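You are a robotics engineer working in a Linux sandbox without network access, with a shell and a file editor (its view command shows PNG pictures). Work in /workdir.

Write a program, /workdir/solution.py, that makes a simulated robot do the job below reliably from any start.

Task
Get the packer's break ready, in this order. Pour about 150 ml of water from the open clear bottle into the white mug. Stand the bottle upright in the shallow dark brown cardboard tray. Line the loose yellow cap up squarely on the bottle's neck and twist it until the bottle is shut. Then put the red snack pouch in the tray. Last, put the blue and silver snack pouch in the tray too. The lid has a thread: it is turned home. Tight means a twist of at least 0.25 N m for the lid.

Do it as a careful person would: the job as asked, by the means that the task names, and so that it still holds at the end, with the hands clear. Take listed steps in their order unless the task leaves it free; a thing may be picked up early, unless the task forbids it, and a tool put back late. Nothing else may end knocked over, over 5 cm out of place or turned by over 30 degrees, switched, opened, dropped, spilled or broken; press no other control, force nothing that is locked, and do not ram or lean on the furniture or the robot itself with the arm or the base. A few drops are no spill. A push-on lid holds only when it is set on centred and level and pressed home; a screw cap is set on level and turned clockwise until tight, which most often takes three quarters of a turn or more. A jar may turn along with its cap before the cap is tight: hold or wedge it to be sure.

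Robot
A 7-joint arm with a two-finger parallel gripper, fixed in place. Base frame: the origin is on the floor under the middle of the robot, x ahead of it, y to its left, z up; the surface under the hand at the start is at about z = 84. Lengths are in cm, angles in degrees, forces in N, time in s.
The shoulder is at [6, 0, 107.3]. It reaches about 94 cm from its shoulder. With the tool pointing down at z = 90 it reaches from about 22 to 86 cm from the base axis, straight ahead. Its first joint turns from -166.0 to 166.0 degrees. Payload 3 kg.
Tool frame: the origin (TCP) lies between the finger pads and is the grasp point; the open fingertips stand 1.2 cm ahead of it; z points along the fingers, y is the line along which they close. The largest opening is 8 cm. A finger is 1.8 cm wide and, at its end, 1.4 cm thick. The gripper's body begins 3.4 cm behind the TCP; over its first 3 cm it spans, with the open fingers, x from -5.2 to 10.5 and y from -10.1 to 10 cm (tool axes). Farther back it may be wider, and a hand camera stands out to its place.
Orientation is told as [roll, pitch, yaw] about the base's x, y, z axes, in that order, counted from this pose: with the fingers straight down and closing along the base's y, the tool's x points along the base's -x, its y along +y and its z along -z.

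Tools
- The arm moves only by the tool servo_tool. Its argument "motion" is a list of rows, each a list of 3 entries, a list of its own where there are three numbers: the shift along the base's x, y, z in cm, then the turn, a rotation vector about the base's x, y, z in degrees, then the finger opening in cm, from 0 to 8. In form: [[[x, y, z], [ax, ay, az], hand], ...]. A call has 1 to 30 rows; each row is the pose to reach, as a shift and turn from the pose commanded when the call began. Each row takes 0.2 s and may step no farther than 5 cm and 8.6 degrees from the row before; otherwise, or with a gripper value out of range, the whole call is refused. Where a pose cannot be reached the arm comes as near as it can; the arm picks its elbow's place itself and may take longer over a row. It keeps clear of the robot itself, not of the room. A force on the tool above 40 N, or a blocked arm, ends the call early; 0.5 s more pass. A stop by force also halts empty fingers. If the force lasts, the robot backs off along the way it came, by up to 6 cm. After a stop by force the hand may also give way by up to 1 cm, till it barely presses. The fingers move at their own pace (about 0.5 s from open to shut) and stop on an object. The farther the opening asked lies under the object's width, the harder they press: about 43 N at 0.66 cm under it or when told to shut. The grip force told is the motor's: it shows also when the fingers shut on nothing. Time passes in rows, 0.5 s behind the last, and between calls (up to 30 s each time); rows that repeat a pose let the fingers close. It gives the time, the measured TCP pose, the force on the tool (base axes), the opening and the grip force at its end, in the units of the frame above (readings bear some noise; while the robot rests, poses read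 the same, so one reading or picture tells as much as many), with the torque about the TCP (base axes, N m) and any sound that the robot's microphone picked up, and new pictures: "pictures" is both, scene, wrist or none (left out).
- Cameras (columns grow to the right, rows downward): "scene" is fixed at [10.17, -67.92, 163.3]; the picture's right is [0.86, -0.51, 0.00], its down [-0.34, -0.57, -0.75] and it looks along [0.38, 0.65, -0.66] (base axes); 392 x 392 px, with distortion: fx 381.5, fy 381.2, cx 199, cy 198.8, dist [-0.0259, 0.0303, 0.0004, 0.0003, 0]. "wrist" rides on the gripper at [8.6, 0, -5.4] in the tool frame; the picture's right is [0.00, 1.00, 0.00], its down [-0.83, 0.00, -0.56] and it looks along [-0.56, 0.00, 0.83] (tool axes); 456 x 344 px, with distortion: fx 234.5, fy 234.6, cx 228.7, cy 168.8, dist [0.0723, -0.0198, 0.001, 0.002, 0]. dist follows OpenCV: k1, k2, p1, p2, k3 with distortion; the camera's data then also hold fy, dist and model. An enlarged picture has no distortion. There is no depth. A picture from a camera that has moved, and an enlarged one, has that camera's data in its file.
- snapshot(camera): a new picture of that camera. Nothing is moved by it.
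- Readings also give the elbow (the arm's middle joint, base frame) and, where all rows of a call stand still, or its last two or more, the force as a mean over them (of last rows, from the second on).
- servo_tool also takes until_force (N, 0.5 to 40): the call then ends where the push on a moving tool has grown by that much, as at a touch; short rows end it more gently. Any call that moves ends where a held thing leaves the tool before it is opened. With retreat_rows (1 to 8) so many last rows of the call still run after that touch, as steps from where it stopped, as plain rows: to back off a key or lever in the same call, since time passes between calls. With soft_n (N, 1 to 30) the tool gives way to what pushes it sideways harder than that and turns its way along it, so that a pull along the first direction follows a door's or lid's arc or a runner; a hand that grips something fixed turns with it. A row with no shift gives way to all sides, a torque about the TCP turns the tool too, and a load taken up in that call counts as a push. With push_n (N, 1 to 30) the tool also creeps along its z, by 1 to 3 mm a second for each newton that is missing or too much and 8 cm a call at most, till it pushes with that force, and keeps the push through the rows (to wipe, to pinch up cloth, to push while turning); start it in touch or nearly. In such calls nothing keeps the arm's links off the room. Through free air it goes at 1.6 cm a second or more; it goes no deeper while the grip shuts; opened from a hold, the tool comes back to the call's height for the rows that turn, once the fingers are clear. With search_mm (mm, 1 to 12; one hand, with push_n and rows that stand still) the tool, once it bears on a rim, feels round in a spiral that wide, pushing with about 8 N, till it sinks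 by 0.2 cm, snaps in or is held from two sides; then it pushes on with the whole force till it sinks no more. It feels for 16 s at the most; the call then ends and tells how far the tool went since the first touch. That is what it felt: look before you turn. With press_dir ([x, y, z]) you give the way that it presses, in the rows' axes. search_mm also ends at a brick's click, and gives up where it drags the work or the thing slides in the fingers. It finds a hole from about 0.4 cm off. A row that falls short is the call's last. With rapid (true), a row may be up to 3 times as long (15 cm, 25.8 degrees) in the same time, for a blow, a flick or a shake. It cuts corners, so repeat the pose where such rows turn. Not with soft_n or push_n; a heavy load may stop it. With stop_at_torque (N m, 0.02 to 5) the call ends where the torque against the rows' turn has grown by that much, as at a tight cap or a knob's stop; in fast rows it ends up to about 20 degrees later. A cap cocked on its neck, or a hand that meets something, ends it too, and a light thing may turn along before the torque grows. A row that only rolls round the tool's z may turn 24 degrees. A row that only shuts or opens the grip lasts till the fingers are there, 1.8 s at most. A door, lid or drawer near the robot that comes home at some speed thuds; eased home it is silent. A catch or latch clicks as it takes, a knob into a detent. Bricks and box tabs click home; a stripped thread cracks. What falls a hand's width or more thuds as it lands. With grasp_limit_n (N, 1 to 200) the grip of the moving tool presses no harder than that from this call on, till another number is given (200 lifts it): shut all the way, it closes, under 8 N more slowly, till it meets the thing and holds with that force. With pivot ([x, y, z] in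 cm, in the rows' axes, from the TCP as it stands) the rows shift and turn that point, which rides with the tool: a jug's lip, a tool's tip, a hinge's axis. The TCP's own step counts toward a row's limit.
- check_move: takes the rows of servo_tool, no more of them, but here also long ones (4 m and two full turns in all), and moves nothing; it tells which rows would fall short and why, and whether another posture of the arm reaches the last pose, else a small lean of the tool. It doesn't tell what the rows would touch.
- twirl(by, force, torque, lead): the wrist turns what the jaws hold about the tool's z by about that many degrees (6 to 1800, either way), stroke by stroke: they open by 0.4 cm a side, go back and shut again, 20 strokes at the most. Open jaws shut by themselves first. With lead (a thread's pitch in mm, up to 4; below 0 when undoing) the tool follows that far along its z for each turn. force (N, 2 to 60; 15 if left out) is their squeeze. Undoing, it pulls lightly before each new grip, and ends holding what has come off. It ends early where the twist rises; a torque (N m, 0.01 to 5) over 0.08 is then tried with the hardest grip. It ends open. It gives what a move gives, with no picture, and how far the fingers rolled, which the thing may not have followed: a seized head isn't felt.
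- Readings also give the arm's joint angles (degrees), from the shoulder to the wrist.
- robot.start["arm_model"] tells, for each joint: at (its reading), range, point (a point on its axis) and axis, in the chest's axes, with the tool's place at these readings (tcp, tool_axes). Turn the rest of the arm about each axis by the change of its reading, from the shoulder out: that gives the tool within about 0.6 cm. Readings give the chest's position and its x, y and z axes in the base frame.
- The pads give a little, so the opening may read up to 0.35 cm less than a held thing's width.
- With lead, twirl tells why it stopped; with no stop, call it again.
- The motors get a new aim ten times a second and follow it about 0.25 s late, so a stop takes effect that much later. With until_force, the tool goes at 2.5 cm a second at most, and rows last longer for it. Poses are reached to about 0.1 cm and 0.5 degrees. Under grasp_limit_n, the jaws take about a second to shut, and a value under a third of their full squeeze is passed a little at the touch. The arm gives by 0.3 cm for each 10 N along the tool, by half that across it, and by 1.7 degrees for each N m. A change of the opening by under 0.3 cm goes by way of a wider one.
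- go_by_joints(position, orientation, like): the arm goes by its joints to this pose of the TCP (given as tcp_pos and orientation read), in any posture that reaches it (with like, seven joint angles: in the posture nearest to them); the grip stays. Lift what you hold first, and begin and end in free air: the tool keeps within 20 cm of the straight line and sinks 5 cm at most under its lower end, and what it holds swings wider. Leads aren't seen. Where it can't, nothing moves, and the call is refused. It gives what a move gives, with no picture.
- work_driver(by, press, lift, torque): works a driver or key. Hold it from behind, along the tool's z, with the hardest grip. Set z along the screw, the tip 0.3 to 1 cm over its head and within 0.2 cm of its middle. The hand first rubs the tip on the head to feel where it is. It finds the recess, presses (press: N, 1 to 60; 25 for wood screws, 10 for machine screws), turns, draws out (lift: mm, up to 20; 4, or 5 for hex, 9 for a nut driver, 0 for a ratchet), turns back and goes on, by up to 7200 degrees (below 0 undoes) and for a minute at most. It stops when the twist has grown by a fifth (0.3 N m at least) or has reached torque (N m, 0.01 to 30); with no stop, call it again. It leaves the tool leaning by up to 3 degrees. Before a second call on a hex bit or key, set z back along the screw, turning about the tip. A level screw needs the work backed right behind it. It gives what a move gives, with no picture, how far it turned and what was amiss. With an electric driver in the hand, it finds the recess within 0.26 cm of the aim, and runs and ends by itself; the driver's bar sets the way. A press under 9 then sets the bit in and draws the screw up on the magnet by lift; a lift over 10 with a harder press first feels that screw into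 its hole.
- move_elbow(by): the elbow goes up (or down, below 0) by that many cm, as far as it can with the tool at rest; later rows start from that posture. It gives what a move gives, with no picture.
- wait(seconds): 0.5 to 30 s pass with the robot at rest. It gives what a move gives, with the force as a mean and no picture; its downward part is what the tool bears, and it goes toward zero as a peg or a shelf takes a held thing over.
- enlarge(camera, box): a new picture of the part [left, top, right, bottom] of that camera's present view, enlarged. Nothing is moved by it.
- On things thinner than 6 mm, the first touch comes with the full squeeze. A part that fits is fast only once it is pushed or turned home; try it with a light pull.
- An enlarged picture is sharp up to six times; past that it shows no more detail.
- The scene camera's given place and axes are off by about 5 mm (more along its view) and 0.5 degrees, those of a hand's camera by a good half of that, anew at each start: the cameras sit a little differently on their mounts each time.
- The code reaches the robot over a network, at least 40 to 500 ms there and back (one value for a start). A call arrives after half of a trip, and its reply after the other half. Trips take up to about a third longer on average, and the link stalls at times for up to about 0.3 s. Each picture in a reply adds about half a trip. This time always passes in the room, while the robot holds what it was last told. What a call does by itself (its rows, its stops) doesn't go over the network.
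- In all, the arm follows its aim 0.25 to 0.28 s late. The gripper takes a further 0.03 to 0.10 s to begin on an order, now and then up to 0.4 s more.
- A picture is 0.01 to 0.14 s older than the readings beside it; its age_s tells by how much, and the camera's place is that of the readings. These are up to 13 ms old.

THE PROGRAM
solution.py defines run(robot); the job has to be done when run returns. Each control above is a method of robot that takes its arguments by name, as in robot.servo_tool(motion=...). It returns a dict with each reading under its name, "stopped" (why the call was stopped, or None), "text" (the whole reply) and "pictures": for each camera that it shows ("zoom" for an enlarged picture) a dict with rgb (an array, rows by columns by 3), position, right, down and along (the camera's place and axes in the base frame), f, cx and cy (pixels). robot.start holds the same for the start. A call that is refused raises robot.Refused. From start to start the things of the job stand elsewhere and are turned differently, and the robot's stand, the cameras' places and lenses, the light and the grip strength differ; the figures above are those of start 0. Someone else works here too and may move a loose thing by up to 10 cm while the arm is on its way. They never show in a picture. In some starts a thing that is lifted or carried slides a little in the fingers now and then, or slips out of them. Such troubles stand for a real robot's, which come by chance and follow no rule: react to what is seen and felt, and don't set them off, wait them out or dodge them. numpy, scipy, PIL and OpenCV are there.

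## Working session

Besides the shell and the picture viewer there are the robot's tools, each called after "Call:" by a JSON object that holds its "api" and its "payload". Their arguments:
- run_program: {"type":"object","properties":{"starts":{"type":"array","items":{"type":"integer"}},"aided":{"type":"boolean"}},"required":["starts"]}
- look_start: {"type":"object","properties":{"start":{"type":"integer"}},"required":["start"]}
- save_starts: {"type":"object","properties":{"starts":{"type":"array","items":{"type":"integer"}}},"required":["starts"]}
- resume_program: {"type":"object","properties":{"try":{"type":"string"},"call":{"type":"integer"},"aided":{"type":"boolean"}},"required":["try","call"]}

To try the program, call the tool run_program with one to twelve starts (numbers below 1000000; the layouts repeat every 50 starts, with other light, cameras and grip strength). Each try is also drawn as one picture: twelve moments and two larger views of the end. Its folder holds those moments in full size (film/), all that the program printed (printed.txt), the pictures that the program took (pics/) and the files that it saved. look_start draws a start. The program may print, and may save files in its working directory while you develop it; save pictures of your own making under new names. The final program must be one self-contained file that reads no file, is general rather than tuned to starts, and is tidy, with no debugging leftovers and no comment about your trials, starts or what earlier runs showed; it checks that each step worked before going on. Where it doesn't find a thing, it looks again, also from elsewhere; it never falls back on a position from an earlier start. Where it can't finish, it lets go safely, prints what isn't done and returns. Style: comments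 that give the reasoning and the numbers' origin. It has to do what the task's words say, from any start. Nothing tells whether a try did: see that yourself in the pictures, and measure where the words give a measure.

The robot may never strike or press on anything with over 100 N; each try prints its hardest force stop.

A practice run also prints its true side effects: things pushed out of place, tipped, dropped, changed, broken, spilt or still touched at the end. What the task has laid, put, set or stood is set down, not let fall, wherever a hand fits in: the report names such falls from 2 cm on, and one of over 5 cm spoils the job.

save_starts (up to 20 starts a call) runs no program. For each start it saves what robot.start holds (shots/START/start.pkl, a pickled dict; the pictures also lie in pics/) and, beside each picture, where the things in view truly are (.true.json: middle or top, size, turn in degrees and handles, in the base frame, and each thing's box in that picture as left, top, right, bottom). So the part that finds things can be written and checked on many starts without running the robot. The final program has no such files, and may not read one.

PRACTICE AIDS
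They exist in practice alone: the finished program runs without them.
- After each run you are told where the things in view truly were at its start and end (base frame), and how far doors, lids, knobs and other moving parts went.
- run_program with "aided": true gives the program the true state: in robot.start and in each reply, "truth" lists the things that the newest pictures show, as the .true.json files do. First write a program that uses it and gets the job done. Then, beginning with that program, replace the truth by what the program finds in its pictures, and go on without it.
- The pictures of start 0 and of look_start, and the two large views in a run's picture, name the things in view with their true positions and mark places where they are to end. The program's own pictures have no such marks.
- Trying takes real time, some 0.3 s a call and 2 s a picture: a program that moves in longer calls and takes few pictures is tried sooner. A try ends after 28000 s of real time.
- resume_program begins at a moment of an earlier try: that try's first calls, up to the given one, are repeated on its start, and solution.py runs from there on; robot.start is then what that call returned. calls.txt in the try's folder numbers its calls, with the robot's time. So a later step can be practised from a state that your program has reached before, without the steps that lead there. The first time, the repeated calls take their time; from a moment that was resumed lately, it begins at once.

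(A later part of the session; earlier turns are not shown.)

```bash
cd /workdir; cat src/p4_arm.py src/p5_skills.py
```

```text
# ------------------------------------------------------------------ the controls

class Arm:
    """The robot's controls in terms of poses.

    Rows are counted from the measured pose while the robot adds them to the commanded one.
    So each move takes up the error of the last, and a press lasts until it is taken back.
    """

    def __init__(self, robot):
        self.robot = robot
        self.opening = 8.0
        self.note(robot.start)

    def note(self, reply):
        """Keep a reply's readings. True unless the call was stopped."""
        self.tcp, self.joints = np.array(reply['tcp_pos']), np.array(reply['joint angles'])
        self.axes = Rotation.from_euler('xyz', reply['orientation'], degrees=True).as_matrix() @ FINGERS_DOWN
        self.force = np.array(reply.get('mean force', reply['contact_force']))
        self.twist = reply['torque'][2]
        self.width, self.squeeze, self.stopped = reply['gripper_width'], reply['grasp_force'], reply['stopped']
        return not self.stopped

    def move(self, way, step=4.0, swing=7.0, rest=0, **options):
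        """Go through a way by at most `step` cm and `swing` degrees a row. False if stopped."""
        poses, tcp, axes = [], self.tcp, self.axes
        for next_tcp, next_axes in way:
            shift, turning = next_tcp - tcp, turn_between(axes, next_axes)
            count = int(max(length(shift) / step, length(turning) / swing)) + 1
            poses += [(tcp + share * shift, turn_by(share * turning) @ axes)
                      for share in np.arange(1, count + 1) / count]
            tcp, axes = next_tcp, next_axes
        poses += poses[-1:] * rest
        for first in range(0, len(poses), 30):
            rows = [[(tcp - self.tcp).tolist(), turn_between(self.axes, axes).tolist(), self.opening]
                    for tcp, axes in poses[first:first + 30]]
            if not self.note(self.robot.servo_tool(motion=rows, **options)):
                return False
        return True

    def shift(self, by, **options):
        return self.move([(self.tcp + by, self.axes)], **options)

    def grip(self, opening):
        self.opening = opening
        return self.shift(0)

    def take_posture(self, joints, halvings=2):
        """Go by the joints. A hop that is refused as a whole may still be made in parts."""
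        _, _, tcp, frames = arm_frames(joints)
        with warnings.catch_warnings():     # a level hand has many equal sets of angles; any will do
            warnings.simplefilter('ignore')
            angles = Rotation.from_matrix(frames[6] @ FINGERS_DOWN).as_euler('xyz', degrees=True)
        try:
            return self.note(self.robot.go_by_joints(position=tcp.tolist(), orientation=angles.tolist(),
                                                     like=joints.tolist()))
        except self.robot.Refused:
            if not halvings:
                raise
        return all(self.take_posture(part, halvings - 1) for part in ((self.joints + joints) / 2, joints))

    def weigh(self, seconds):
        self.note(self.robot.wait(seconds=seconds))
        return -self.force[2]

    def mean_twist(self):
        return np.mean([self.robot.wait(seconds=0.5)['torque'][2] for _ in range(4)])
# ------------------------------------------------------------------ looking, going, taking

TOUCH = 3.0             # a push that stands well clear of the force sensor's noise of 0.5 N
EMPTY = 0.8             # an opening at which nothing is between the fingers: even the cap is thicker
STIFFNESS = 25.0        # N per cm by which the arm gives, pressing down


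class Worker:
    """What all steps of the job have in common."""

    def __init__(self, robot):
        self.robot, self.arm, self.room = robot, Arm(robot), Room()
        self.load = None
        self.dropped = set()                # what has slipped out of the fingers
        self.free_spots = []                # where things stood, the bench is known to be bare
        self.grey = self.seat = None        # the wrist camera's colour cast and its place on the hand
        self.sightings = {}                 # for each thing the last views that agree on its place

    def as_view(self, picture, load=None):
        """A wrist picture, without the parts that the fingers and a load take up."""
        view = View(picture, self.grey, self.seat)
        axes = np.array([picture['right'], picture['down'], picture['along']]).T @ CAMERA_AXES
        bodies = finger_corners(self.arm.width)
        if load:
            bodies += [load.foot + outline_of(load.name) @ load.axes.T]
        for body in bodies:
            view.hide(picture['position'] + (body - CAMERA_AT) @ axes.T)
        return view

    def snapshot(self):
        return self.robot.snapshot(camera='wrist')['pictures']['wrist']

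    def look(self):
        return self.as_view(self.snapshot(), self.load)

    def sweep(self, radius, lean):
        """Pictures from along an arc high over the bench.

        The scene camera points into the midst of the work. The arc zigzags so that edges of
        any direction cross some baseline, and it ends short of the mast beside the robot.
        """
        scene = self.robot.start['pictures']['scene']
        aim = scene['position'] + scene['along'] * (BENCH - scene['position'][2]) / scene['along'][2] - SHOULDER
        middle = np.clip(np.degrees(np.arctan2(aim[1], aim[0])), -18, 18)
        self.travel([(np.maximum(self.arm.tcp, [-np.inf, -np.inf, 135]), self.arm.axes)])
        pictures = []
        for k, aside in enumerate(range(-70, 71, 10)):
            tcp = SHOULDER + (radius + 6 * (k % 2)) * heading(middle + aside) + 33 * UP
            axes = turn_by(0.3 * aside * heading(middle + aside)) @ tool_axes(middle + aside, lean)
            joints, _ = postures(tcp[None], axes[None])
            # Left to itself the arm would wind joint 7 up to its end.
            with suppress(self.robot.Refused):
                self.check(self.arm.take_posture(min(joints, key=lambda q: abs(q[2]) + abs(q[4]) - q[6])))
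            self.travel([(tcp, axes)])
            pictures.append(self.snapshot())
        if self.seat is None:
            self.grey, self.seat = grey_of(pictures), camera_seat(pictures)
        return pictures

    def find_in(self, pictures, names):
        """Note where the pictures of a sweep show these things. Returns those that they don't show."""
        views, missing = [self.as_view(picture) for picture in pictures], []
        for name in names:
            place = locate(views, name, place_at([SHOULDER[0] + 25, 0, BENCH]), 100)
            if place is None:
                missing.append(name)
            else:
                nearest = np.argsort([view.pixel_size(place[:3]) for view in views])[1:3]
                self.note_place(name, place, [self.as_view(pictures[k]) for k in nearest])
        return missing

    def survey(self, missing):
        """Find these things anywhere on the bench, and map what else stands there."""
        for radius, lean in ((47, 40), (57, 52), (40, 25)):
            pictures = self.sweep(radius, lean)
            missing = self.find_in(pictures, missing)
            if not self.room.mapped:
                self.room.map_clutter([self.as_view(picture) for picture in pictures])
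            if not missing:
                return
        raise GiveUp('nowhere to be seen: ' + ', '.join(missing))

    def capped(self):
        return 'cap' in self.room.places and self.room.places['cap'][2] > BENCH + RING_HEIGHT

    def note_place(self, name, place, views):
        self.room.places[name], self.sightings[name] = place, views
        if name == 'cap' and self.capped():     # the cap hides the ring, and stands in for it
            self.room.places['bottle'][:2] = place[:2]

    def inspect(self, name, twice=True):
        """Go and look at a thing from two sides, and from farther off if it has gone. True if it has moved."""
        name = 'cap' if name == 'bottle' and self.capped() else name
        old = self.room.places[name]
        # The tray needs more distance to fit the picture, and a carried bottle to clear the bench.
        nearest = 24 + 6 * (name == 'tray') + 9 * bool(self.load)
        for distance, reach in ((nearest, 13), (nearest + 10, 20), (nearest + 20, 35)):
            plan = self.go(self.room.plans(view_options(self.room, name, distance, self.load), load=self.load))
            if plan:
                views = [self.look()]
                self.travel(plan.way[1:], rest=2)
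                views.append(self.look())
                place = locate(views, name, old, reach)
                if place is not None:
                    if self.load and name == 'mug':     # from so low down it often hides its handle
                        place[3] = old[3]
                    shift = distance_between(name, place, old)
                    moved = shift > distance / 22   # more than the camera errs by
                    if moved or not self.load:      # a glance past the bottle is the less exact
                        self.note_place(name, place, views)
                    if shift > 4 and twice:         # it was at the edge of these pictures
                        self.inspect(name, twice=False)
                    return moved
        if self.load:
            raise Trouble(f'the {name} is no longer to be seen')
        self.survey([name])
        return True

    def still_there(self, name):
        """Sharpen a thing's place by a picture from where the hand is. False if it is missing there."""
        view, looks, old = self.look(), LOOKS[name], self.room.places[name]
        if np.isfinite(looks.match(view, old[None], looks.gap)).mean() < 0.55:
            return True
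        place, score = fit([view], looks, old)
        # One view tells nothing along its own line of sight, and little of a pouch's yaw.
        sight = old[:3] + looks.height * axes_of(old)[:, 2] - view.position
        place[:2] -= sight[:2] * ((place - old)[:3] @ sight) / (sight @ sight)
        shifted = distance_between(name, place, old) > 1.5 and agreement([view], looks, old[None])[0] < 0.85 * score
        if shifted or score < 0.75 * looks.enough:
            return False
        views = self.sightings[name][-3:] + [view]
        self.note_place(name, fit(views, looks, old)[0] if name in POUCH_SLICES else place, views)
        return True

    def scene_place(self, name):
        """Where the scene camera shows a thing, or None. It is off by cm, but always by the same."""
        scene, old = self.robot.start['pictures']['scene'], self.room.places[name]
        grey, size = grey_of([scene]), scene['rgb'].shape[0]
        left, top = np.clip(View(scene, grey).pixels(old[:3] + 5 * UP) - 70, 0, size - 140).astype(int).tolist()
        zoom = self.robot.enlarge(camera='scene', box=[left, top, left + 140, top + 140])['pictures']['zoom']
        return locate([View(zoom, grey)], name, old, 15)

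    def load_foot(self):
        return self.arm.tcp + self.arm.axes @ self.load.foot

    def check_hold(self, slide):
        """See how far the bottle or cap has slid in the fingers, by up to `slide` either way."""
        places = np.array([place_at(self.load_foot() + share * slide) for share in np.linspace(-1, 1, 121)])
        scores = agreement([self.as_view(self.snapshot())], LOOKS[self.load.name], places)
        if scores.max() > 0.3:
            self.load = self.load._replace(foot=(places[scores.argmax(), :3] - self.arm.tcp) @ self.arm.axes)

    def barely_held(self):
        return EMPTY < self.arm.width < LEAST_WIDTH[self.load.name]

    def check(self, arrived):
        """Raise Trouble if the last move was stopped, or if the load has slipped out of its hold."""
        reason, load = self.arm.stopped, self.load
        if load and not arrived:
            self.arm.grip(0)
        if load and self.arm.width < EMPTY:
            self.load = None
            self.dropped.add(load.name)
            self.room.places[load.name] = place_at([*self.arm.tcp[:2], BENCH])
            raise Trouble(f'the {load.name} is not in the fingers')
        if load and not load.poor and self.barely_held():
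            self.load = load._replace(poor=True)
            raise Trouble(f'the {load.name} has slid in the fingers')
        if not arrived:
            raise Trouble(reason)

    def travel(self, way, **options):
        self.check(self.arm.move(way, **options))

    def go(self, plans):
        """Go to the start of the best plan that there is a clear route to. Returns it, or None."""
        def effort(plan):
            """A start should also be near, in the open, and without a twisted upper arm, which servo_tool winds up."""
            return (plan.cost + abs(plan.joints - self.arm.joints).max() / 100 + (plan.joints[2] / 90) ** 2
                    + 3 * ramp(self.room.leeway(plan.joints[None], self.load).min(), 4, 0))

        for plan in sorted(plans, key=effort)[:25]:
            route = self.room.route(self.arm.joints, plan.joints, self.load)
            if route is not None:
                with suppress(self.robot.Refused):
                    for joints in route:
                        self.check(self.arm.take_posture(joints))
                    self.travel(plan.way[:1], rest=1)
                    return plan
        return None

    def go_over(self, name, options_at):
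        """Bring the bottle to the start of a way that ends at a thing which someone may shift meanwhile.

        From there only the scene camera sees the thing, and the arm may be in its way. So what
        it tells is checked by the wrist camera.
        """
        for doubts in range(4):
            moved = self.inspect(name)
            before = self.scene_place(name)
            plan = self.go(self.room.plans(options_at(self.room.places[name]), load=self.load))
            if not plan:
                raise Trouble(f'no clear way to the {name}')
            after = self.scene_place(name)
            if before is None or (doubts and not moved):
                return plan
            if after is not None and distance_between(name, before, after) < 1:
                return plan
        raise Trouble(f'the {name} keeps moving')

    def close_in(self, load, yaw):
        """Follow the way in to a grip, looking on the way. Backs out if the thing is not there."""
        name = load.name
        for stop in range(len(way_in(load, self.room.places[name], yaw)) - 1):
            way = way_in(load, self.room.places[name], yaw)
            self.travel([way[stop]], step=2.5, rest=2)
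            if stop != 1 and not self.still_there(name):
                self.travel(way[stop::-1])
                return False
        return True

    def grips(self, name, holds):
        return self.room.plans(grip_options(holds, self.room.places[name]), ignore=[name])

    def grasp(self, name, holds):
        """Shut the fingers on a thing, by the handiest of some holds."""
        self.arm.grip(8)
        for _ in range(5):
            plan = self.go(self.grips(name, holds))
            if plan and self.close_in(*plan.details):
                break
            if not self.inspect(name) and not plan:
                raise Trouble(f'no clear way to the {name}')
        else:
            raise Trouble(f'the {name} is never where it was seen')
        load, yaw = plan.details
        tcp, axes = way_in(load, self.room.places[name], yaw)[-1]
        if name == 'cap':                   # it is so low that the fingers must feel for the bench
            self.arm.move([(tcp - 0.9 * UP, axes)], step=0.15, until_force=TOUCH)
            if abs(self.arm.tcp[2] + 0.15 - tcp[2]) > 0.6:
                raise Trouble('the fingers did not meet the bench beside the cap')
            tcp[2] = self.arm.tcp[2] + 0.15
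        self.arm.move([(tcp, axes)], until_force=TOUCH)
        if length(self.arm.tcp - tcp) > 0.6:
            raise Trouble(f'the hand met something short of the {name}')
        place = self.room.places.pop(name)
        self.free_spots.append([*place[:2], BENCH])
        foot = (place[:3] - self.arm.tcp) @ self.arm.axes
        self.load = load._replace(foot=np.array([foot[0], load.foot[1], foot[2]]))     # the fingers centre it
        self.arm.grip(0)
        if self.barely_held():
            self.release(place)
            raise Trouble(f'the {name} has twisted in the fingers')
        self.check(True)

    def lift(self):
        """Straight up, unless things or the arm's reach call for a slant."""
        arm, load = self.arm, self.load
        tcp, axes = arm.tcp, arm.axes
        ends = tcp + 12 * UP - np.outer([0, 6, 12], axes[:, 2] * [1, 1, 0])
        strains, _ = self.room.follow(np.tile(arm.joints, (3, 1)), np.linspace(tcp, ends, 7, axis=1)[:, 1:],
                                      np.tile(axes, (3, 6, 1, 1)), load=load)
        arrived = arm.move([(ends[np.argmin(strains + [0, 1, 2])], axes)], step=2, rest=2)
        if self.barely_held():              # it would not last the way
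            arm.move([(tcp + 8 * UP, axes), (tcp, axes)], step=0.5, until_force=TOUCH)
            self.release(place_at(self.free_spots[-1]))
            raise Trouble(f'the {load.name} has slid in the fingers')
        self.check(arrived)

    def take(self, name, holds):
        self.grasp(name, holds)
        self.lift()

    def press(self, force):
        for _ in range(4):
            if abs(self.arm.force[2] - force) > 1.5:
                self.check(self.arm.shift((self.arm.force[2] - force) / STIFFNESS * UP, step=0.2, rest=2))

    def push(self, name, options, opening):
        """Shift a thing on the bench with the fingertips, which come down on it or behind it."""
        plan = self.go(self.room.plans(options, ignore=[name]))
        if plan:
            self.arm.grip(opening)
            tcp, axes = plan.way[2]
            down = [plan.way[1], (tcp + 2 * UP, axes), (tcp - 1.5 * UP, axes)]
            if not self.arm.move(down, step=0.3, until_force=TOUCH):
                self.press(6)
            self.arm.shift(plan.details, step=0.4, until_force=4 * TOUCH)
            self.travel([(self.arm.tcp + 4 * UP, axes), plan.way[-1]], step=2)
            self.arm.grip(8)
            self.room.places[name][:3] += plan.details
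            self.inspect(name)

    def drag_clear(self, name):
        spots = [*self.free_spots, *placed(circle(24, count=8), self.room.places['tray'])]     # all on the bench
        self.push(name, drag_options(self.room, name, spots), opening=3)

    def set_down(self, depth, step):
        """Lower the load until it bears on something, or by `depth`. Returns its foot's height."""
        self.arm.shift(-depth * UP, step=step, until_force=TOUCH)
        self.check(True)
        return self.load_foot()[2]

    def release(self, place, slant=0):
        """Open and leave by the way that the load came down."""
        way = way_down(self.load, place, slant)[::-1]
        self.room.places[self.load.name], self.load = place, None
        self.arm.grip(8)
        self.travel([(self.arm.tcp + tcp - way[0][0], self.arm.axes) for tcp, _ in way[1:]], step=2)

    def put_aside(self, dislike=lambda place: 0):
        """Stand the load on a free spot of the bench, or, if none can be reached, on what is under it."""
        load = self.load
        places = [place_at(spot, yaw) for spot in self.free_spots for yaw in AZIMUTHS[::2]]
        plan = self.go(self.room.plans([(dislike(place), way_down(load, place), place[3]) for place in places],
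                                       load=load))
        if plan:
            self.travel(plan.way[1:2], step=2.5)
        self.set_down(self.load_foot()[2] - BENCH + 2, step=0.5)
        self.release(place_at([*self.load_foot()[:2], BENCH], plan.details if plan else 0))

    def let_go(self):
        """Come up and away from whatever went on, and end with an empty hand."""
        arm, load = self.arm, self.load
        if not load:
            arm.grip(8)
        axes = turn_by(righting(arm.axes @ load.axes[:, 2])) @ arm.axes if load else arm.axes
        arm.move([(arm.tcp + np.clip(BENCH + 30 - arm.tcp[2], 2, 18) * UP, axes)], step=2)
        if load:
            self.check(arm.grip(0))
            self.put_aside(lambda place: length(place[:3] - self.free_spots[-1]) / 10)
```

```bash
cd /workdir; cat src/p6_job.py
```

```text
# ------------------------------------------------------------------ the job

WATER = 150.0           # ml, from the task
ML_PER_NEWTON = 1000 / 9.81
# Tipped by 78.5 degrees, the bottle keeps 4.1 N of itself and water; each further degree lets 21 ml go.
BRIM_TIP, BRIM_WEIGHT, ML_PER_DEGREE = 78.5, 4.1, 21.0
THREAD = 250            # degrees that the cap runs freely
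PITCH = 0.45            # and the cm by which it sinks in a full turn
# A stroke stops exactly at the twist that it is given. The first tries for plenty; if the bottle
# slips before that, the others settle for the task's 0.25 N m and a margin for the twist at rest.
TWISTS = (0.33, 0.3, 0.28, 0.28)
POUCHES = ['red', 'blue']                   # in the task's order
TRIES = 8               # for each step
CRAMPED = 20            # a cost of stowing the pouches at which the bottle had better make room


class Job(Worker):
    """The steps of the task. Each may be run again after a Trouble, and then goes on from where things are."""

    def __init__(self, robot):
        super().__init__(robot)
        self.full_weight = None                     # of the bottle, before any water was poured
        self.turned = 0                             # degrees that the cap has gone down the thread
        self.tries = dict.fromkeys(POUCHES, 0)      # how often each pouch has been gone for

    def find_things(self):
        self.survey([name for name in LOOKS if name not in self.room.places])

    def pour_water(self):
        """Pour by weight, in shrinking helpings, since what is too much cannot be taken back."""
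        self.take('bottle', BOTTLE_HOLDS)
        yaw, side = self.go_over('mug', lambda mug: pour_options(self.load, mug)).details
        self.check_hold(3 * UP)
        tip = 0.1

        def tip_to(goal, swing):
            nonlocal tip
            angles, tip = np.linspace(tip, goal, int(abs(goal - tip) / swing) + 2), goal
            self.travel([pouring_pose(self.load, self.room.places['mug'], yaw, side * angle) for angle in angles])

        tip_to(55, 4)
        weight = self.arm.weigh(25)
        self.full_weight = self.full_weight or weight
        brim = BRIM_TIP + (BRIM_WEIGHT - weight) * ML_PER_NEWTON / ML_PER_DEGREE
        tip_to(np.clip(brim, 58, 90), 2)
        for share in (0.6, 0.8, 0.9, 1, 1, 1, 1, 1):
            missing = WATER - (self.full_weight - weight) * ML_PER_NEWTON
            if missing < 7:                 # as fine as the weighing
                break
            tip_to(min(tip + share * missing / ML_PER_DEGREE, 100), 0.3)
            self.arm.weigh(6)               # the stream dies down
            weight = self.arm.weigh(20)
        tip_to(0.1, 4)
        if missing >= 7:
            raise Trouble(f'{missing:.0f} ml of the water are still missing')

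    def corner_costs(self):
        """For each corner of the tray, how hard a bottle in it makes the rest of the job.

        The pouches count for less than the cap, since the shut bottle can still make room for them.
        """
        room = self.room.supposing(cap=None)
        stowage, costs = Stowage(room, POUCHES), {}
        for corner in CORNERS:
            then = room.supposing(bottle=corner_place(room.places['tray'], corner, 0))
            costs[corner] = (then.least_cost(screw_options(CAP_HOLD, then.places['bottle']), ignore=['bottle'])
                             + min(stowage.least_cost(then) / 3, CRAMPED))
        return costs

    def in_tray(self, name):
        return self.room.over_tray(placed(5 * UP[None], self.room.places[name])[0])

    def confirm_in_tray(self, name):
        self.inspect(name)
        self.inspect('tray')
        if not self.in_tray(name):
            raise Trouble(f'the {name} is beside the tray')

    def stand_bottle(self):
        """Stand the bottle in a corner of the tray, whose walls will keep it from turning with the cap."""
        if not self.load:
            self.take('bottle', BOTTLE_HOLDS)
        plan = self.go_over('tray', lambda tray: stand_options(self.load, tray, self.corner_costs()))
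        (corner, yaw), tray = plan.details, self.room.places['tray']
        self.travel(plan.way[1:2], rest=2)
        self.check_hold(3 * UP)
        self.travel(way_down(self.load, corner_place(tray, corner, 1.5, yaw))[2:3], step=2)
        if abs(self.set_down(10, step=0.5) - BENCH - TRAY_CARD) > 2.2:
            raise Trouble('the bottle did not come down on the floor of the tray')
        place = corner_place(tray, corner, 0.1)
        self.check(self.arm.shift(0.4 * UP))
        self.check(self.arm.shift((place[:3] - self.load_foot()) * [1, 1, 0], step=0.3))
        self.set_down(1.2, step=0.1)
        self.release(place)
        self.confirm_in_tray('bottle')

    def turn_cap_over(self):
        """Between the strokes the fingers open by only 3 mm a side, so that the cap cannot roll away."""
        plan = self.go(self.room.plans(flip_options(self.room.places['cap']), ignore=['cap']))
        if not plan:                        # it lies too near to things
            self.take('cap', [(0, CAP_HOLD)])
            return self.put_aside(lambda place: self.room.least_cost(flip_options(place)))
        if not self.close_in(CAP_HOLD, plan.details):
            raise Trouble('the cap is not where it was')
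        for way in flip_strokes(self.room.places['cap'], plan.details):
            self.arm.move(way[:2], step=0.2, until_force=TOUCH)
            self.arm.grip(0)
            if self.arm.width < LEAST_WIDTH['cap']:     # it has fallen back
                break
            self.travel(way[2:5], step=0.5)
            self.arm.move(way[5:], step=0.1, until_force=TOUCH)
            self.arm.grip(2 * CAP_RADIUS + 0.6)
        self.let_go()

    def take_cap(self):
        for _ in range(6):
            self.inspect('cap')
            cap = self.room.places['cap']
            if cap[4]:
                self.push('cap', topple_options(cap), opening=0)
            elif open_side_up(self.sightings['cap'], cap):
                self.turn_cap_over()
            else:
                return self.take('cap', [(0, CAP_HOLD)])
        raise Trouble('the cap does not come to lie the right way up')

    def look_at_neck(self, pose):
        self.travel([pose], step=1.5, rest=2)
        if not self.still_there('cap' if self.capped() else 'bottle'):
            raise Trouble("the bottle's top is not where it was")

    def touch_neck(self, yaw, offset, heights):
        """Set the cap down this far [ahead, aside] of the neck's middle. Returns how deep it gets."""
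        neck = on_neck(self.room.places['bottle'][:3] + turn(2, yaw) @ [*offset, 0], yaw)
        for height in heights:              # each move takes up what the last has missed
            self.travel(way_to(self.load, neck, [(0, height)]), step=1.5)
        return neck[2] - 0.05 - self.set_down(heights[-1] + 1.5, step=0.1)

    def seat_cap(self, yaw, beside):
        """Centred, the cap sinks by 6.5 mm before it meets the thread. 1.5 mm off, it stays on the rim.

        So it is tried at one spot after another: rubbing it about would drag the bottle along.
        """
        # The camera errs more ahead than aside.
        spots = sorted(0.13 * np.array(list(product(range(-3, 4), (0, 1, -1)))), key=lambda s: length(s * [1, 1.6]))
        for _ in range(4):
            # The cap may have slid in the fingers. A touch well off the middle tells its height,
            # and only with that known can one picture tell the rest.
            risen = self.touch_neck(yaw, (0, 0.7), [2])
            self.load = self.load._replace(foot=self.load.foot + risen * UP @ self.arm.axes)
            self.check(self.arm.shift(1.5 * UP))
            self.look_at_neck(beside)
            self.check_hold(heading(yaw))
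            for number, spot in enumerate(spots):
                depth = self.touch_neck(yaw, spot, [0.8, 0.35] if number else [1.5, 0.8, 0.35])
                if 0.28 < depth < 1:
                    self.turned = 0
                    return
                if abs(depth) > 0.15:       # neither rim nor thread: it has slid again
                    break
        raise Trouble('the cap does not go over the neck')

    def grip_cap(self, pose):
        self.travel([pose], step=1.5)
        self.check(self.arm.grip(0))
        if self.arm.width < LEAST_WIDTH['cap']:
            raise Trouble('the fingers have missed the cap')

    def regrip_cap(self, yaw):
        self.look_at_neck(hand_at(CAP_HOLD, place_at(self.room.places['cap'], yaw)))
        self.grip_cap(hand_at(CAP_HOLD, place_at(self.room.places['cap'], yaw)))

    def turn_cap(self, pivot, axis, degrees, twist, **options):
        """Turn clockwise about the bottle's axis and sink with the thread. True if the twist is reached."""
        arm = self.arm
        turns = [(turn_by(-angle * axis), PITCH * angle / 360) for angle in np.linspace(0, degrees, 8)[1:]]
        way = [(pivot + matrix @ (arm.tcp - pivot) - sink * axis, matrix @ arm.axes) for matrix, sink in turns]
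        if arm.move(way, stop_at_torque=twist, **options):
            return False
        self.check('torque' in arm.stopped)
        return True

    def tighten(self, stroke, twist):
        """A stroke with the bottle wedged. True if the twist is reached.

        Flat on the card, the bottle slips at 0.0075 N m for each N of press. Leant by 2.5 degrees
        it stands on its edge and tries to roll, at right angles to the lean. That is aimed
        into the corner, where it jams and bears twice as much.
        """
        arm, tray, cap = self.arm, self.room.places['tray'], self.room.places['cap'][:3]
        corner = np.sign(self.room.from_tray(cap))
        foot = corner_place(tray, corner, 0)[:3]
        lean = turn(2, tray[3] - 65) @ [*corner, 0] / np.sqrt(2)
        tilt = turn_by(2.5 * np.cross(UP, lean))
        upright, leant = (foot + (cap[2] - foot[2]) * axis for axis in (UP, tilt @ UP))
        self.travel([(leant + tilt @ (arm.tcp - cap), tilt @ arm.axes)], step=0.25)
        self.press(min(1.1 * arm.squeeze, 29))      # more would slide the pads down, or stop the arm
        tight = self.turn_cap(leant, tilt @ UP, min(stroke, 70), twist - min(arm.mean_twist(), 0.1), swing=2.6)
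        arm.move([(upright + tilt.T @ (arm.tcp - leant) + arm.force / STIFFNESS, tilt.T @ arm.axes)], step=0.4)
        cap[:2] = upright[:2]
        return tight

    def screw_cap(self):
        """Put the cap on and turn it home, stroke by stroke."""
        if not self.capped():
            self.take_cap()
        options = screw_options(self.load or CAP_HOLD, self.room.places['bottle'])
        plan = self.go(self.room.plans(options, ignore=['bottle', 'cap']))
        if not plan:
            raise Trouble("no clear way to the bottle's neck")
        yaw, stroke = plan.details
        self.look_at_neck(plan.way[0])
        if self.load:
            self.seat_cap(yaw, plan.way[1])
            self.room.places['cap'], self.load = place_at(self.load_foot()), None
        else:
            self.travel(way_in(CAP_HOLD, self.room.places['cap'], yaw)[3:4], step=2)
            self.regrip_cap(yaw)
        while self.turned < THREAD:
            degrees, cap = min(stroke, THREAD - self.turned), self.room.places['cap']
            self.press(8)
            if self.turn_cap(cap[:3], UP, degrees, TWISTS[0]):
                raise Trouble('the cap jams on the neck')
            self.turned += degrees
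            cap[2] -= PITCH * degrees / 360
            self.arm.shift(self.arm.force / STIFFNESS)
            self.arm.grip(5)
            self.regrip_cap(yaw)
        for twist in TWISTS:
            self.press(5)
            tight = self.tighten(stroke, twist)
            self.arm.grip(5)
            if tight:
                break
            self.regrip_cap(yaw)
        else:
            raise Trouble('the cap does not get tight')
        self.travel(plan.way[2::-2], step=2)
        self.arm.grip(8)
        self.confirm_in_tray('cap')
        if not self.capped():
            raise Trouble('the cap is not on the bottle')

    def make_room(self, stowage):
        """Where the shut bottle bars the pouches' way in, carry it by its cap to another spot in the tray."""
        room, tray, cap = self.room, self.room.places['tray'], self.room.places['cap']
        cost = stowage.cost(room)
        if cost < CRAMPED:
            return False
        places = [corner_place(tray, spot, 0.4) for spot in product((-1, -0.5, 0, 0.5, 1), (-1, 1))]
        moves = [(stowage.least_cost(room.supposing(bottle=place, cap=None)), cap[:3], (place - cap)[:3] * [1, 1, 0])
                 for place in places
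                 if room.thing_distance(np.linspace(place[:3], room.places['bottle'][:3]) + UP,
                                        ignore=['bottle', 'tray']).min() > BOTTLE_RADIUS]
        plans = room.plans(shift_options(moves), ignore=['bottle', 'cap'])
        plan = self.go([plan for plan in plans if plan.cost < cost - 6])    # it must be worth the handling
        if plan:
            self.look_at_neck(plan.way[1])
            self.grip_cap(plan.way[2])
            self.check(self.arm.shift(0.4 * UP))
            self.check(self.arm.shift(plan.details, step=0.5, rest=3))
            self.arm.shift(-UP, step=0.1, until_force=TOUCH)
            self.arm.grip(8)
            for name in ('cap', 'bottle'):
                room.places[name][:3] += plan.details
            self.travel(plan.way[4:], step=2)
            self.confirm_in_tray('bottle')
        return bool(plan)

    def put_in_tray(self, stowage):
        """Stand the first of its pouches in the tray, leaving room for the other."""
        name, plans = stowage.names[0], stowage.plans(self.room, 8)
        holds = [(plan.cost, plan.details[0]) for plan in plans if plan.cost < plans[0].cost + 3]
        if not holds:
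            raise Trouble('no spot in the tray can be reached')
        if not self.grips(name, holds):
            self.take(name, pouch_holds(name))
            self.put_aside(lambda place: self.room.least_cost(grip_options(holds[:1], place)))
            self.inspect(name)
        self.grasp(name, holds)
        plans = Stowage(self.room, stowage.names, self.load).plans(self.room, 20)
        self.lift()
        plan = self.go(plans)
        if not plan:
            raise Trouble('no clear way to a free spot in the tray')
        if not self.still_there('cap'):     # the pouch hides most of the tray
            raise Trouble('the tray or the bottle has been moved')
        self.travel(plan.way[1:3], step=2.5)
        if self.set_down(10, step=0.4) > BENCH + 3.5:
            raise Trouble('the pouch did not come down on the floor of the tray')
        self.release(*plan.details[1:])
        self.confirm_in_tray(name)

    def stow(self, name):
        """Get a pouch into the tray, unless it is there."""
        self.inspect(name)
        names, fell = POUCHES[POUCHES.index(name):], name in self.dropped
        self.dropped.discard(name)
        if self.in_tray(name):
            if fell and self.grips(name, pouch_holds(name)):    # it is to be set down, not let fall
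                self.put_in_tray(Stowage(self.room, names))
            return
        self.tries[name] += 1
        # A pouch that has fallen may lie too far off or too near to things, or not as it seems to.
        for doubt in (self.tries[name] > 3, False, False):
            place = self.room.places[name]
            if place[4] and (doubt or self.room.least_cost(grip_options(pouch_holds(name), place), ignore=[name]) > 10):
                self.drag_clear(name)
        stowage = Stowage(self.room, names)
        if self.make_room(stowage):
            stowage = Stowage(self.room, names)
        if name == 'blue' and stowage.cost(self.room) > 2 * CRAMPED:    # the red one has settled in its way
            anew = Stowage(self.room, POUCHES)
            if anew.cost(self.room) + CRAMPED < stowage.cost(self.room):
                self.put_in_tray(anew)
        self.put_in_tray(stowage)

    def stow_red(self):
        self.stow('red')

    def stow_blue(self):
        if self.tries['blue']:              # the last try may have cost the red one its place
            self.stow('red')
        self.stow('blue')

    def attempt(self, step, things):
        """Run a step. After a Trouble, empty the hand, look at its things anew and try again."""
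        for number in range(TRIES):
            try:
                if number:
                    self.let_go()
                    for name in things:
                        self.inspect(name)
                return step()
            except (Trouble, self.robot.Refused) as trouble:
                print('Trouble:', trouble)
        raise GiveUp(f'a step has failed {TRIES} times')


def run(robot):
    job = Job(robot)
    steps = [('finding the things', job.find_things, []),
             ('pouring the water', job.pour_water, ['mug', 'bottle']),
             ('standing the bottle in the tray', job.stand_bottle, ['tray', 'bottle']),
             ('shutting the bottle', job.screw_cap, ['tray', 'cap', 'bottle']),
             ('putting the red pouch in the tray', job.stow_red, ['tray', 'bottle']),
             ('putting the blue pouch in the tray', job.stow_blue, ['tray', 'bottle'])]
    for number, (_, step, things) in enumerate(steps):
        try:
            job.attempt(step, things)
        except GiveUp as reason:
            with suppress(Trouble, robot.Refused):
                job.let_go()
            print(f'Given up ({reason}). Not done:', ', '.join(label for label, _, _ in steps[number:]))
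            return
    print('The break is ready.')
```

```bash
cd /workdir; cat src/p1_see.py
```

```text
# ------------------------------------------------------------------ pictures

# The wrist camera on the hand, from the robot's data: its place, and its right, down and along.
CAMERA_AT = np.array([8.64, 0.0, -5.39])
CAMERA_AXES = np.array([[0, 1, 0], [-0.8269, 0, -0.5624], [-0.5624, 0, 0.8269]])


def grey_of(pictures):
    """What grey looks like to a camera: floor, fingers and robot make up its pale pixels."""
    rgb = np.concatenate([picture['rgb'][::3, ::3].reshape(-1, 3) for picture in pictures]).astype(float)
    grey = np.median(rgb[(rgb.min(1) > 0.65 * rgb.max(1)) & (rgb.max(1) > np.median(rgb))], axis=0)
    return grey / grey[1]


def through_lens(picture, seen):
    """Pixels of points that are given in a camera's own axes."""
    depth = np.maximum(seen[..., 2], 0.01)
    x, y = seen[..., 0] / depth, seen[..., 1] / depth
    k1, k2, p1, p2 = picture.get('dist', np.zeros(4))[:4]
    x, y = np.clip(x, -9, 9), np.clip(y, -9, 9)
    r2 = np.minimum(x * x + y * y, 2.5)     # beyond the corners the polynomial would fold back
    gain = 1 + k1 * r2 + k2 * r2 * r2
    u = picture['f'] * (x * gain + 2 * p1 * x * y + p2 * (r2 + 2 * x * x))
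    v = picture.get('fy', picture['f']) * (y * gain + 2 * p2 * x * y + p1 * (r2 + 2 * y * y))
    return np.stack([u + picture['cx'], v + picture['cy']], axis=-1) - 0.5     # to pixel centres


def sample(image, pixels):
    """Values between the pixels; NaN outside the picture."""
    return ndimage.map_coordinates(image, [pixels[..., 1], pixels[..., 0]], order=1, cval=np.nan)


def climb(score, start, steps):
    """The parameters near `start` with the highest score."""
    simplex = np.vstack([start, start + np.diag(steps)])
    return minimize(lambda x: -score(x), start, method='Nelder-Mead',
                    options={'initial_simplex': simplex, 'xatol': 0.002, 'fatol': 1e-4}).x


def camera_seat(pictures):
    """How the wrist camera sits off its stated place: [right, down, along, roll].

    It is off by more than the cap has play on the neck. The open hand's dark pads stay
    put while the bench goes by, so the median picture shows them as a sharp target.
    """
    shade = np.median([np.log(picture['rgb'].mean(-1) + 8) for picture in pictures], axis=0)
    pad = np.array([[0.9, 4, 1.1], [0.9, 4.93, 1.1], [0.9, 4.93, -0.35],
                    [-1.06, 4.93, -0.35], [-1.06, 4, -0.35]])   # its outline, in tool axes
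    corners = (np.array([pad, pad[::-1] * [1, -1, 1]]) - CAMERA_AT) @ CAMERA_AXES.T
    along = np.linspace(0.15, 0.85, 8)[:, None, None, None]

    def contrast(seat, image, gap):
        pixels = through_lens(pictures[0], (corners - seat[:3]) @ turn(2, seat[3]))
        edges = np.diff(pixels, axis=1)
        outward = gap * edges[..., ::-1] * [1, -1] / length(edges)[..., None]
        points = pixels[:, :-1] + along * edges
        return np.nan_to_num(np.tanh(sample(image, points + outward) - sample(image, points - outward))).mean()

    seat = np.zeros(4)
    for gap in (8, 4, 2, 1):                # pixels: from coarse to fine
        image = cv2.GaussianBlur(shade, (0, 0), 0.7 * gap)
        seat = climb(lambda s: contrast(s, image, gap), seat, [0.03 * gap] * 3 + [0.3])
    return seat


class View:
    """A picture, its camera's true pose, and how much each pixel looks like each paint."""

    def __init__(self, picture, grey, seat=np.zeros(4)):
        axes = np.array([picture['right'], picture['down'], picture['along']])
        self.picture = picture
        self.position = picture['position'] + seat[:3] @ axes
        self.axes = turn(2, -seat[3]) @ axes
        # Colours are freed of the camera's cast and scaled so that the wood's red is 1.
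        rgb = cv2.GaussianBlur((picture['rgb'] / grey).astype(np.float32), (0, 0), 0.5)
        wood = rgb[..., 0][rgb[..., 0] > 2.5 * rgb[..., 2] + 15]
        self.rgb = rgb / float(np.median(wood) if wood.size > 2000 else 1.5 * rgb.mean())
        self.clear = np.ones(rgb.shape[:2], np.uint8)

    @cached_property
    def paints(self):
        r, g, b = np.moveaxis(self.rgb, -1, 0)
        value, pale = self.rgb.max(-1), self.rgb.min(-1)
        chroma = value - pale
        saturation = chroma / (value + 0.02)
        hue = np.degrees(np.arctan2(0.866 * (g - b), r - (g + b) / 2))
        # The wood has hue 35 at saturation 0.88 and gets redder where glare pales it.
        # Tint counts from that line: wood 0 +- 2, tray 8, cap and cream 10 to 19, red -27.
        tint = hue - 35.2 - 21 * (saturation - 0.88)
        yellowish = ramp(tint, 3, 9) * ramp(tint, 32, 24)
        # Wood in deep shadow is red too, but darker than 0.35.
        red = ramp(tint, -8, -16) * ramp(tint, -60, -45) * ramp(saturation, 0.35, 0.55) * ramp(value, 0.24, 0.42)
        cream = yellowish * ramp(g - b, 0.14, 0.2) * ramp(saturation, 0.75, 0.6)
        blue = ramp((b - r) / (value + 0.1), 0.1, 0.3) * ramp((g - r) / (value + 0.1), 0.05, 0.15)
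        paints = {
            'yellow': yellowish * np.minimum(chroma, 0.8) / 0.8,
            'cap': yellowish * np.maximum(ramp(chroma, 0.6, 0.85),
                                          ramp(saturation, 0.55, 0.7) * ramp(value, 0.12, 0.25)),
            'white': np.log(pale + 0.4) * ramp(saturation, 0.45, 0.2).clip(pale < 0.6, 1),
            'shade': np.log(r + 0.05),
            'grey': ramp(saturation, 0.4, 0.2),
            'card': ramp(saturation, 0.72, 0.52) * ramp(saturation, 0.12, 0.22)
            * ramp(value, 1.15, 0.9) * ramp(tint, 20, 15),
            'red': red,
            'red or cream': cv2.morphologyEx(np.maximum(red, cream), cv2.MORPH_CLOSE, np.ones((3, 3))),
            'blue': blue,
            'blue or silver': np.maximum(blue, ramp(saturation, 0.55, 0.35))}
        return {name: np.where(self.clear, paint, np.nan).astype(np.float32) for name, paint in paints.items()}

    def pixels(self, points):
        return through_lens(self.picture, (points - self.position) @ self.axes.T)

    def pixel_size(self, point):
        return length(point - self.position) / self.picture['f']

    def hide(self, points):
        """Leave out what lies behind a convex body, such as a finger or what the hand holds."""
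        outline = cv2.convexHull(self.pixels(points).round().astype(np.int32))
        cv2.fillConvexPoly(self.clear, outline, 0)

    def read(self, paint, points):
        return sample(self.paints[paint], self.pixels(points))


def finger_corners(opening):
    """Two convex bodies, in tool axes, that cover the fingers with 2 mm to spare."""
    finger = np.array([[x, opening / 2 + y, z] for x in (-1.2, 1.2)
                       for y, z in ((-0.3, 1.3), (1.6, 1.3), (-0.3, -0.6), (0.6, -3.4), (3.0, -3.4))])
    return [finger, finger * [1, -1, 1]]


def outline_of(name):
    """Points, in its own axes, of a convex body that covers a carried thing."""
    if name in POUCH_SLICES:
        return pouch_skin(name, POUCH_SLICES[name][:, 0], 0.5)
    rings = {'bottle': ((3.3, 0), (3.3, 12), (1.4, BOTTLE_HEIGHT)), 'cap': ((1.9, 0), (1.9, CAP_HEIGHT))}
    return np.concatenate([circle(*ring) for ring in rings[name]])


# ------------------------------------------------------------------ finding the things
# Each *_match takes a view, an array of places and a gap in cm. It returns, for each place,
# a row of probes that are near 1 where the picture agrees and NaN where it shows nothing.

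def outline_match(view, paint, places, gap, edge, outward, height, bevel=0.0):
    """Paint just inside an upright prism's outline and none just outside.

    Where a wall faces the camera the outline is its foot, elsewhere its top.
    """
    edge, outward = placed(edge, places), placed(outward, places * [0, 0, 0, 1, 1])
    top = ((view.position - edge) * outward).sum(-1) < 0
    edge += top[..., None] * (height * UP - bevel * outward)
    outward[..., 2] = np.where(top, 0.7, -0.7)
    return view.read(paint, edge - gap * outward) - view.read(paint, edge + gap * outward)


def ridge_match(view, paint, places, gap, radius, height):
    """By how much a level circle has more of a paint than its inner and outer side."""
    inner, on, outer = (view.read(paint, placed(circle(radius + side, height), places))
                        for side in (-gap, 0, gap))
    return on - inner, on - outer


def cap_match(view, places, gap):
    """On the bottle, the ring right under the cap makes its yellow outline longer."""
    if places[0, 4]:
        return silhouette_match(view, 'cap', places, gap, [circle(CAP_RADIUS, z) for z in (0, CAP_HEIGHT)])
    over_ring = places[0, 2] - (BENCH + TRAY_CARD + RING_HEIGHT)
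    skirt = over_ring if 0 < over_ring < 1.5 else 0
    shape = circle(CAP_RADIUS, count=40), circle(1, count=40)
    colour = outline_match(view, 'cap', places - place_at(skirt * UP), gap, *shape, CAP_HEIGHT + skirt, CAP_BEVEL)
    if length(view.position - places[0, :3]) > 16:
        return colour
    # So close, the hand's shadow drowns the colour in noise, but a step in brightness remains.
    return (colour + np.tanh(4 * abs(outline_match(view, 'shade', places, gap, *shape, CAP_HEIGHT, CAP_BEVEL)))) / 2


def open_side_up(views, cap):
    """A cap's top only gets darker toward its edge. Its inside is a third darker than the rim, or more."""
    spokes = placed(np.linspace(circle(0.3, CAP_HEIGHT), circle(CAP_RADIUS, CAP_HEIGHT), 14), cap)
    shade = np.hstack([view.read('shade', spokes) for view in views])
    return np.nanmean((shade - np.minimum.accumulate(shade)).max(0)) > 0.14


def tray_match(view, places, gap):
    outward = np.repeat(circle(1, count=4), 9, axis=0)
    edge = outward + np.cross(UP, outward) * np.tile(np.linspace(-0.9, 0.9, 9), 4)[:, None]
    return outline_match(view, 'card', places, gap, edge * [*TRAY_HALF, 0], outward, TRAY_HEIGHT)


def bottle_match(view, places, gap):
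    """The clear bottle is known by its yellow ring. From close beside it, that is a band 4 mm high."""
    toward = view.position - places[:, :3] - RING_HEIGHT * UP
    if toward[:, 2].mean() > 5:
        return 2 * np.minimum(*ridge_match(view, 'yellow', places, 0.45, RING_RADIUS, RING_HEIGHT))
    places = places.copy()
    places[:, 3] = np.degrees(np.arctan2(toward[:, 1], toward[:, 0]))
    edge = np.repeat(RING_RADIUS * heading([-75, -45, -15, 15, 45, 75]), 2, axis=0) + RING_HEIGHT * UP
    outward = np.array([[0, -1, 0]] * 2 + [UP, -UP] * 4 + [[0, 1, 0]] * 2)
    edge += 0.2 * outward * UP
    return (view.read('cap', placed(edge - min(gap, 0.2) * outward, places))
            - view.read('cap', placed(edge + gap * outward, places)))


def mug_match(view, places, gap):
    """A bright rim round a colourless inside, and a handle, which gives the yaw."""
    rim = np.tanh(sum(ridge_match(view, 'white', places, 0.55, MUG_RADIUS - 0.22, MUG_HEIGHT - 0.1)))
    inside = view.read('grey', placed(circle(2.5, MUG_HEIGHT), places))
    handle = np.array([[x, 0, 7.5] for x in (5.0, 5.7, 6.4)])
    left, on, right = (view.read('white', placed(handle + [0, y, 0], places)) for y in (-1.3, 0, 1.3))
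    return np.hstack([rim * inside, np.tanh(on - np.maximum(left, right))])


def silhouette_match(view, paint, places, gap, rings):
    """Paint just inside the outline of a stack of rings, and none just outside.

    The outline runs through both sides of each ring and the farthest points in twelve directions.
    """
    skin, count = placed(np.concatenate(rings), places), len(rings)
    sight = skin.mean(1) - view.position
    aside = np.cross(sight, axes_of(places)[..., 2])
    across = np.stack([aside, np.cross(aside, sight)], axis=1)
    outward = circle(1, count=12)[:, :2] @ (across / length(across)[..., None])
    rays = skin - view.position
    reach = rays / (rays @ sight[..., None]) @ np.swapaxes(outward, 1, 2)
    sides = reach[..., ::6].reshape(len(places), count, -1, 2)
    sides = sides.argmax(2) + sides.shape[2] * np.arange(count)[:, None]
    edge = np.take_along_axis(skin, np.hstack([reach.argmax(1), sides.reshape(len(places), -1)])[..., None], 1)
    outward = np.hstack([outward] + [outward[:, ::6]] * count)
    return view.read(paint, edge - gap * outward) - view.read(paint, edge + gap * outward)


def red_match(view, places, gap):
    whole = pouch_rings('red', np.linspace(0.3, 13.8, 10))
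    return np.hstack([silhouette_match(view, 'red or cream', places, gap, whole),
                      view.read('red', placed(pouch_skin('red', (1, 7), -0.6)[::2], places))])


def blue_match(view, places, gap):
    """Only its top is blue all over, and glare on the bench looks much like the silver."""
    whole, top = pouch_rings('blue', np.linspace(0.3, 10.8, 8)), pouch_rings('blue', np.linspace(7.4, 10.8, 5))
    return np.hstack([silhouette_match(view, 'blue or silver', places, gap, whole),
                      silhouette_match(view, 'blue', places, gap, top),
                      view.read('blue', placed(pouch_skin('blue', (8, 10), -0.6)[::2], places))])


# How a thing is found. Seen from above, at `height` over its foot, it has `paint` at the
# radii `on` and none at the radii `off`. That gives its place to within `spread`; `match`,
# whose model is good to `gap`, then fits it from so many `yaws` and must reach `enough`.
Looks = namedtuple('Looks', 'paint height on off spread match gap yaws enough')
LOOKS = {
    'bottle': Looks('yellow', RING_HEIGHT, [1.5], [0.9, 2.1], 0.4, bottle_match, 0.1, 1, 0.33),
    'mug': Looks('white', MUG_HEIGHT, [3.7], [3.0, 4.4], 0.5, mug_match, 0.3, 4, 0.4),
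    'tray': Looks('card', 4.0, [2, 4, 6], [13, 15], 4.0, tray_match, 0.3, 2, 0.45),
    'cap': Looks('cap', 0.7, [0.5, 1.2], [2.6], 0.8, cap_match, 0.07, 1, 0.4),
    'red': Looks('red', 5.0, [1, 2, 3], [7], 3.2, red_match, 0.35, 4, 0.36),
    'blue': Looks('blue', 9.0, [0.7, 1.5], [5], 2.4, blue_match, 0.35, 4, 0.42)}


def likely_spots(views, looks, centre, reach, count):
    """The best few [x, y] within reach of centre, from all views laid onto one level plane."""
    cell = 0.25
    span = np.arange(-reach - max(looks.off), reach + max(looks.off), cell)
    plane = centre + np.stack(np.meshgrid(span, span, [looks.height], indexing='ij'), -1)[:, :, 0]
    total, seen = np.zeros((2,) + plane.shape[:2])
    for view in views:
        paint = np.vstack([view.read(looks.paint, strip) for strip in np.array_split(plane, 20)])
        total += np.nan_to_num(paint)
        seen += np.isfinite(paint)
    size = int(max(looks.off) / cell) + 1
    radius = cell * np.hypot(*np.mgrid[-size:size + 1, -size:size + 1])
    on, off = (sum(abs(radius - r) < 0.7 * cell for r in radii) for radii in (looks.on, looks.off))
    response = cv2.filter2D(total / np.maximum(seen, min(len(views), 3)), -1, on / on.sum() - off / off.sum())
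    peaks = (response == ndimage.maximum_filter(response, size)) & (response > 0.01)
    # Farther off than the arm could ever get, the room has its look-alikes.
    peaks &= (length((plane - centre)[..., :2]) < reach) & (length((plane - SHOULDER)[..., :2]) < 102)
    return plane[peaks][np.argsort(-response[peaks])[:count], :2]


def agreement(views, looks, places, gap=0.0):
    """How well the views agree with each place. Probes keep at least 1.2 pixels from an edge."""
    probes = np.hstack([looks.match(view, places, max(gap, looks.gap, 1.2 * view.pixel_size(places[0, :3])))
                        for view in views])
    # A thing that is mostly out of sight must not win by a few lucky probes.
    least = 0.6 * probes.shape[1] / np.sqrt(len(views))
    return np.nansum(probes, 1) / np.maximum(np.isfinite(probes).sum(1), least)


def fit(views, looks, place):
    """The best place near this one and its score, by a grid that shrinks round the best."""
    shifts = np.linspace(-looks.spread, looks.spread, 9)
    step, swing, has_yaw = looks.spread / 4, 10.0, looks.yaws > 1 or place[4]
    turns = swing * np.arange(-4, 5) if has_yaw else [0]
    for _ in range(8):
        places = place + np.stack(np.meshgrid(shifts, shifts, 0, turns, 0), -1).reshape(-1, 5)
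        # A lying pouch is turned about its painted part, not about its foot.
        places[:, :3] += looks.height * (axes_of(place) - axes_of(places))[..., 2]
        score = agreement(views, looks, places, step)
        place = places[score.argmax()]
        step, swing = 0.6 * step, 0.6 * swing
        shifts = step * np.arange(-2, 3)
        turns = swing * np.arange(-2, 3) if has_yaw else [0]
    return place, score.max()


def locate(views, name, near, reach):
    """The place at which the views show a thing within reach of another place, or None."""
    looks, (lying, tips, belief) = LOOKS[name], FALLEN.get(name, (0, [], 0))
    floor = near[2] - lying * bool(near[4])
    stances = [*product(range(looks.yaws), [0]), *product(range(4), tips if floor < BENCH + 1 else [])]
    found = [(0, None)]
    for spot in [near[:2], *likely_spots(views, looks, np.array([*near[:2], floor]), reach, 3)]:
        nearest = sorted(views, key=lambda view: length(view.position[:2] - spot))[:5]
        for quarter, tip in stances:
            guess = place_at([*spot, floor + lying * bool(tip)], 90 * quarter, tip)
            guess[:2] -= looks.height * axes_of(guess)[:2, 2]
            place, score = fit(nearest, looks, guess)
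            if score > looks.enough:
                found.append((score * (belief if tip else 1), place))
            if quarter == tip == 0 and score < looks.enough / 2:    # nothing like it is here
                break
    return max(found, key=itemgetter(0))[1]


def distance_between(name, one, other):
    """How far two places of a thing are apart. A tray's or pouch's ends count too, and are alike."""
    half_length = {'tray': TRAY_HALF[0], 'red': 1.5, 'blue': 1.5}.get(name, 0)
    return length(one[:3] - other[:3]) + half_length * abs(heading(one[3] - other[3])[1])
```

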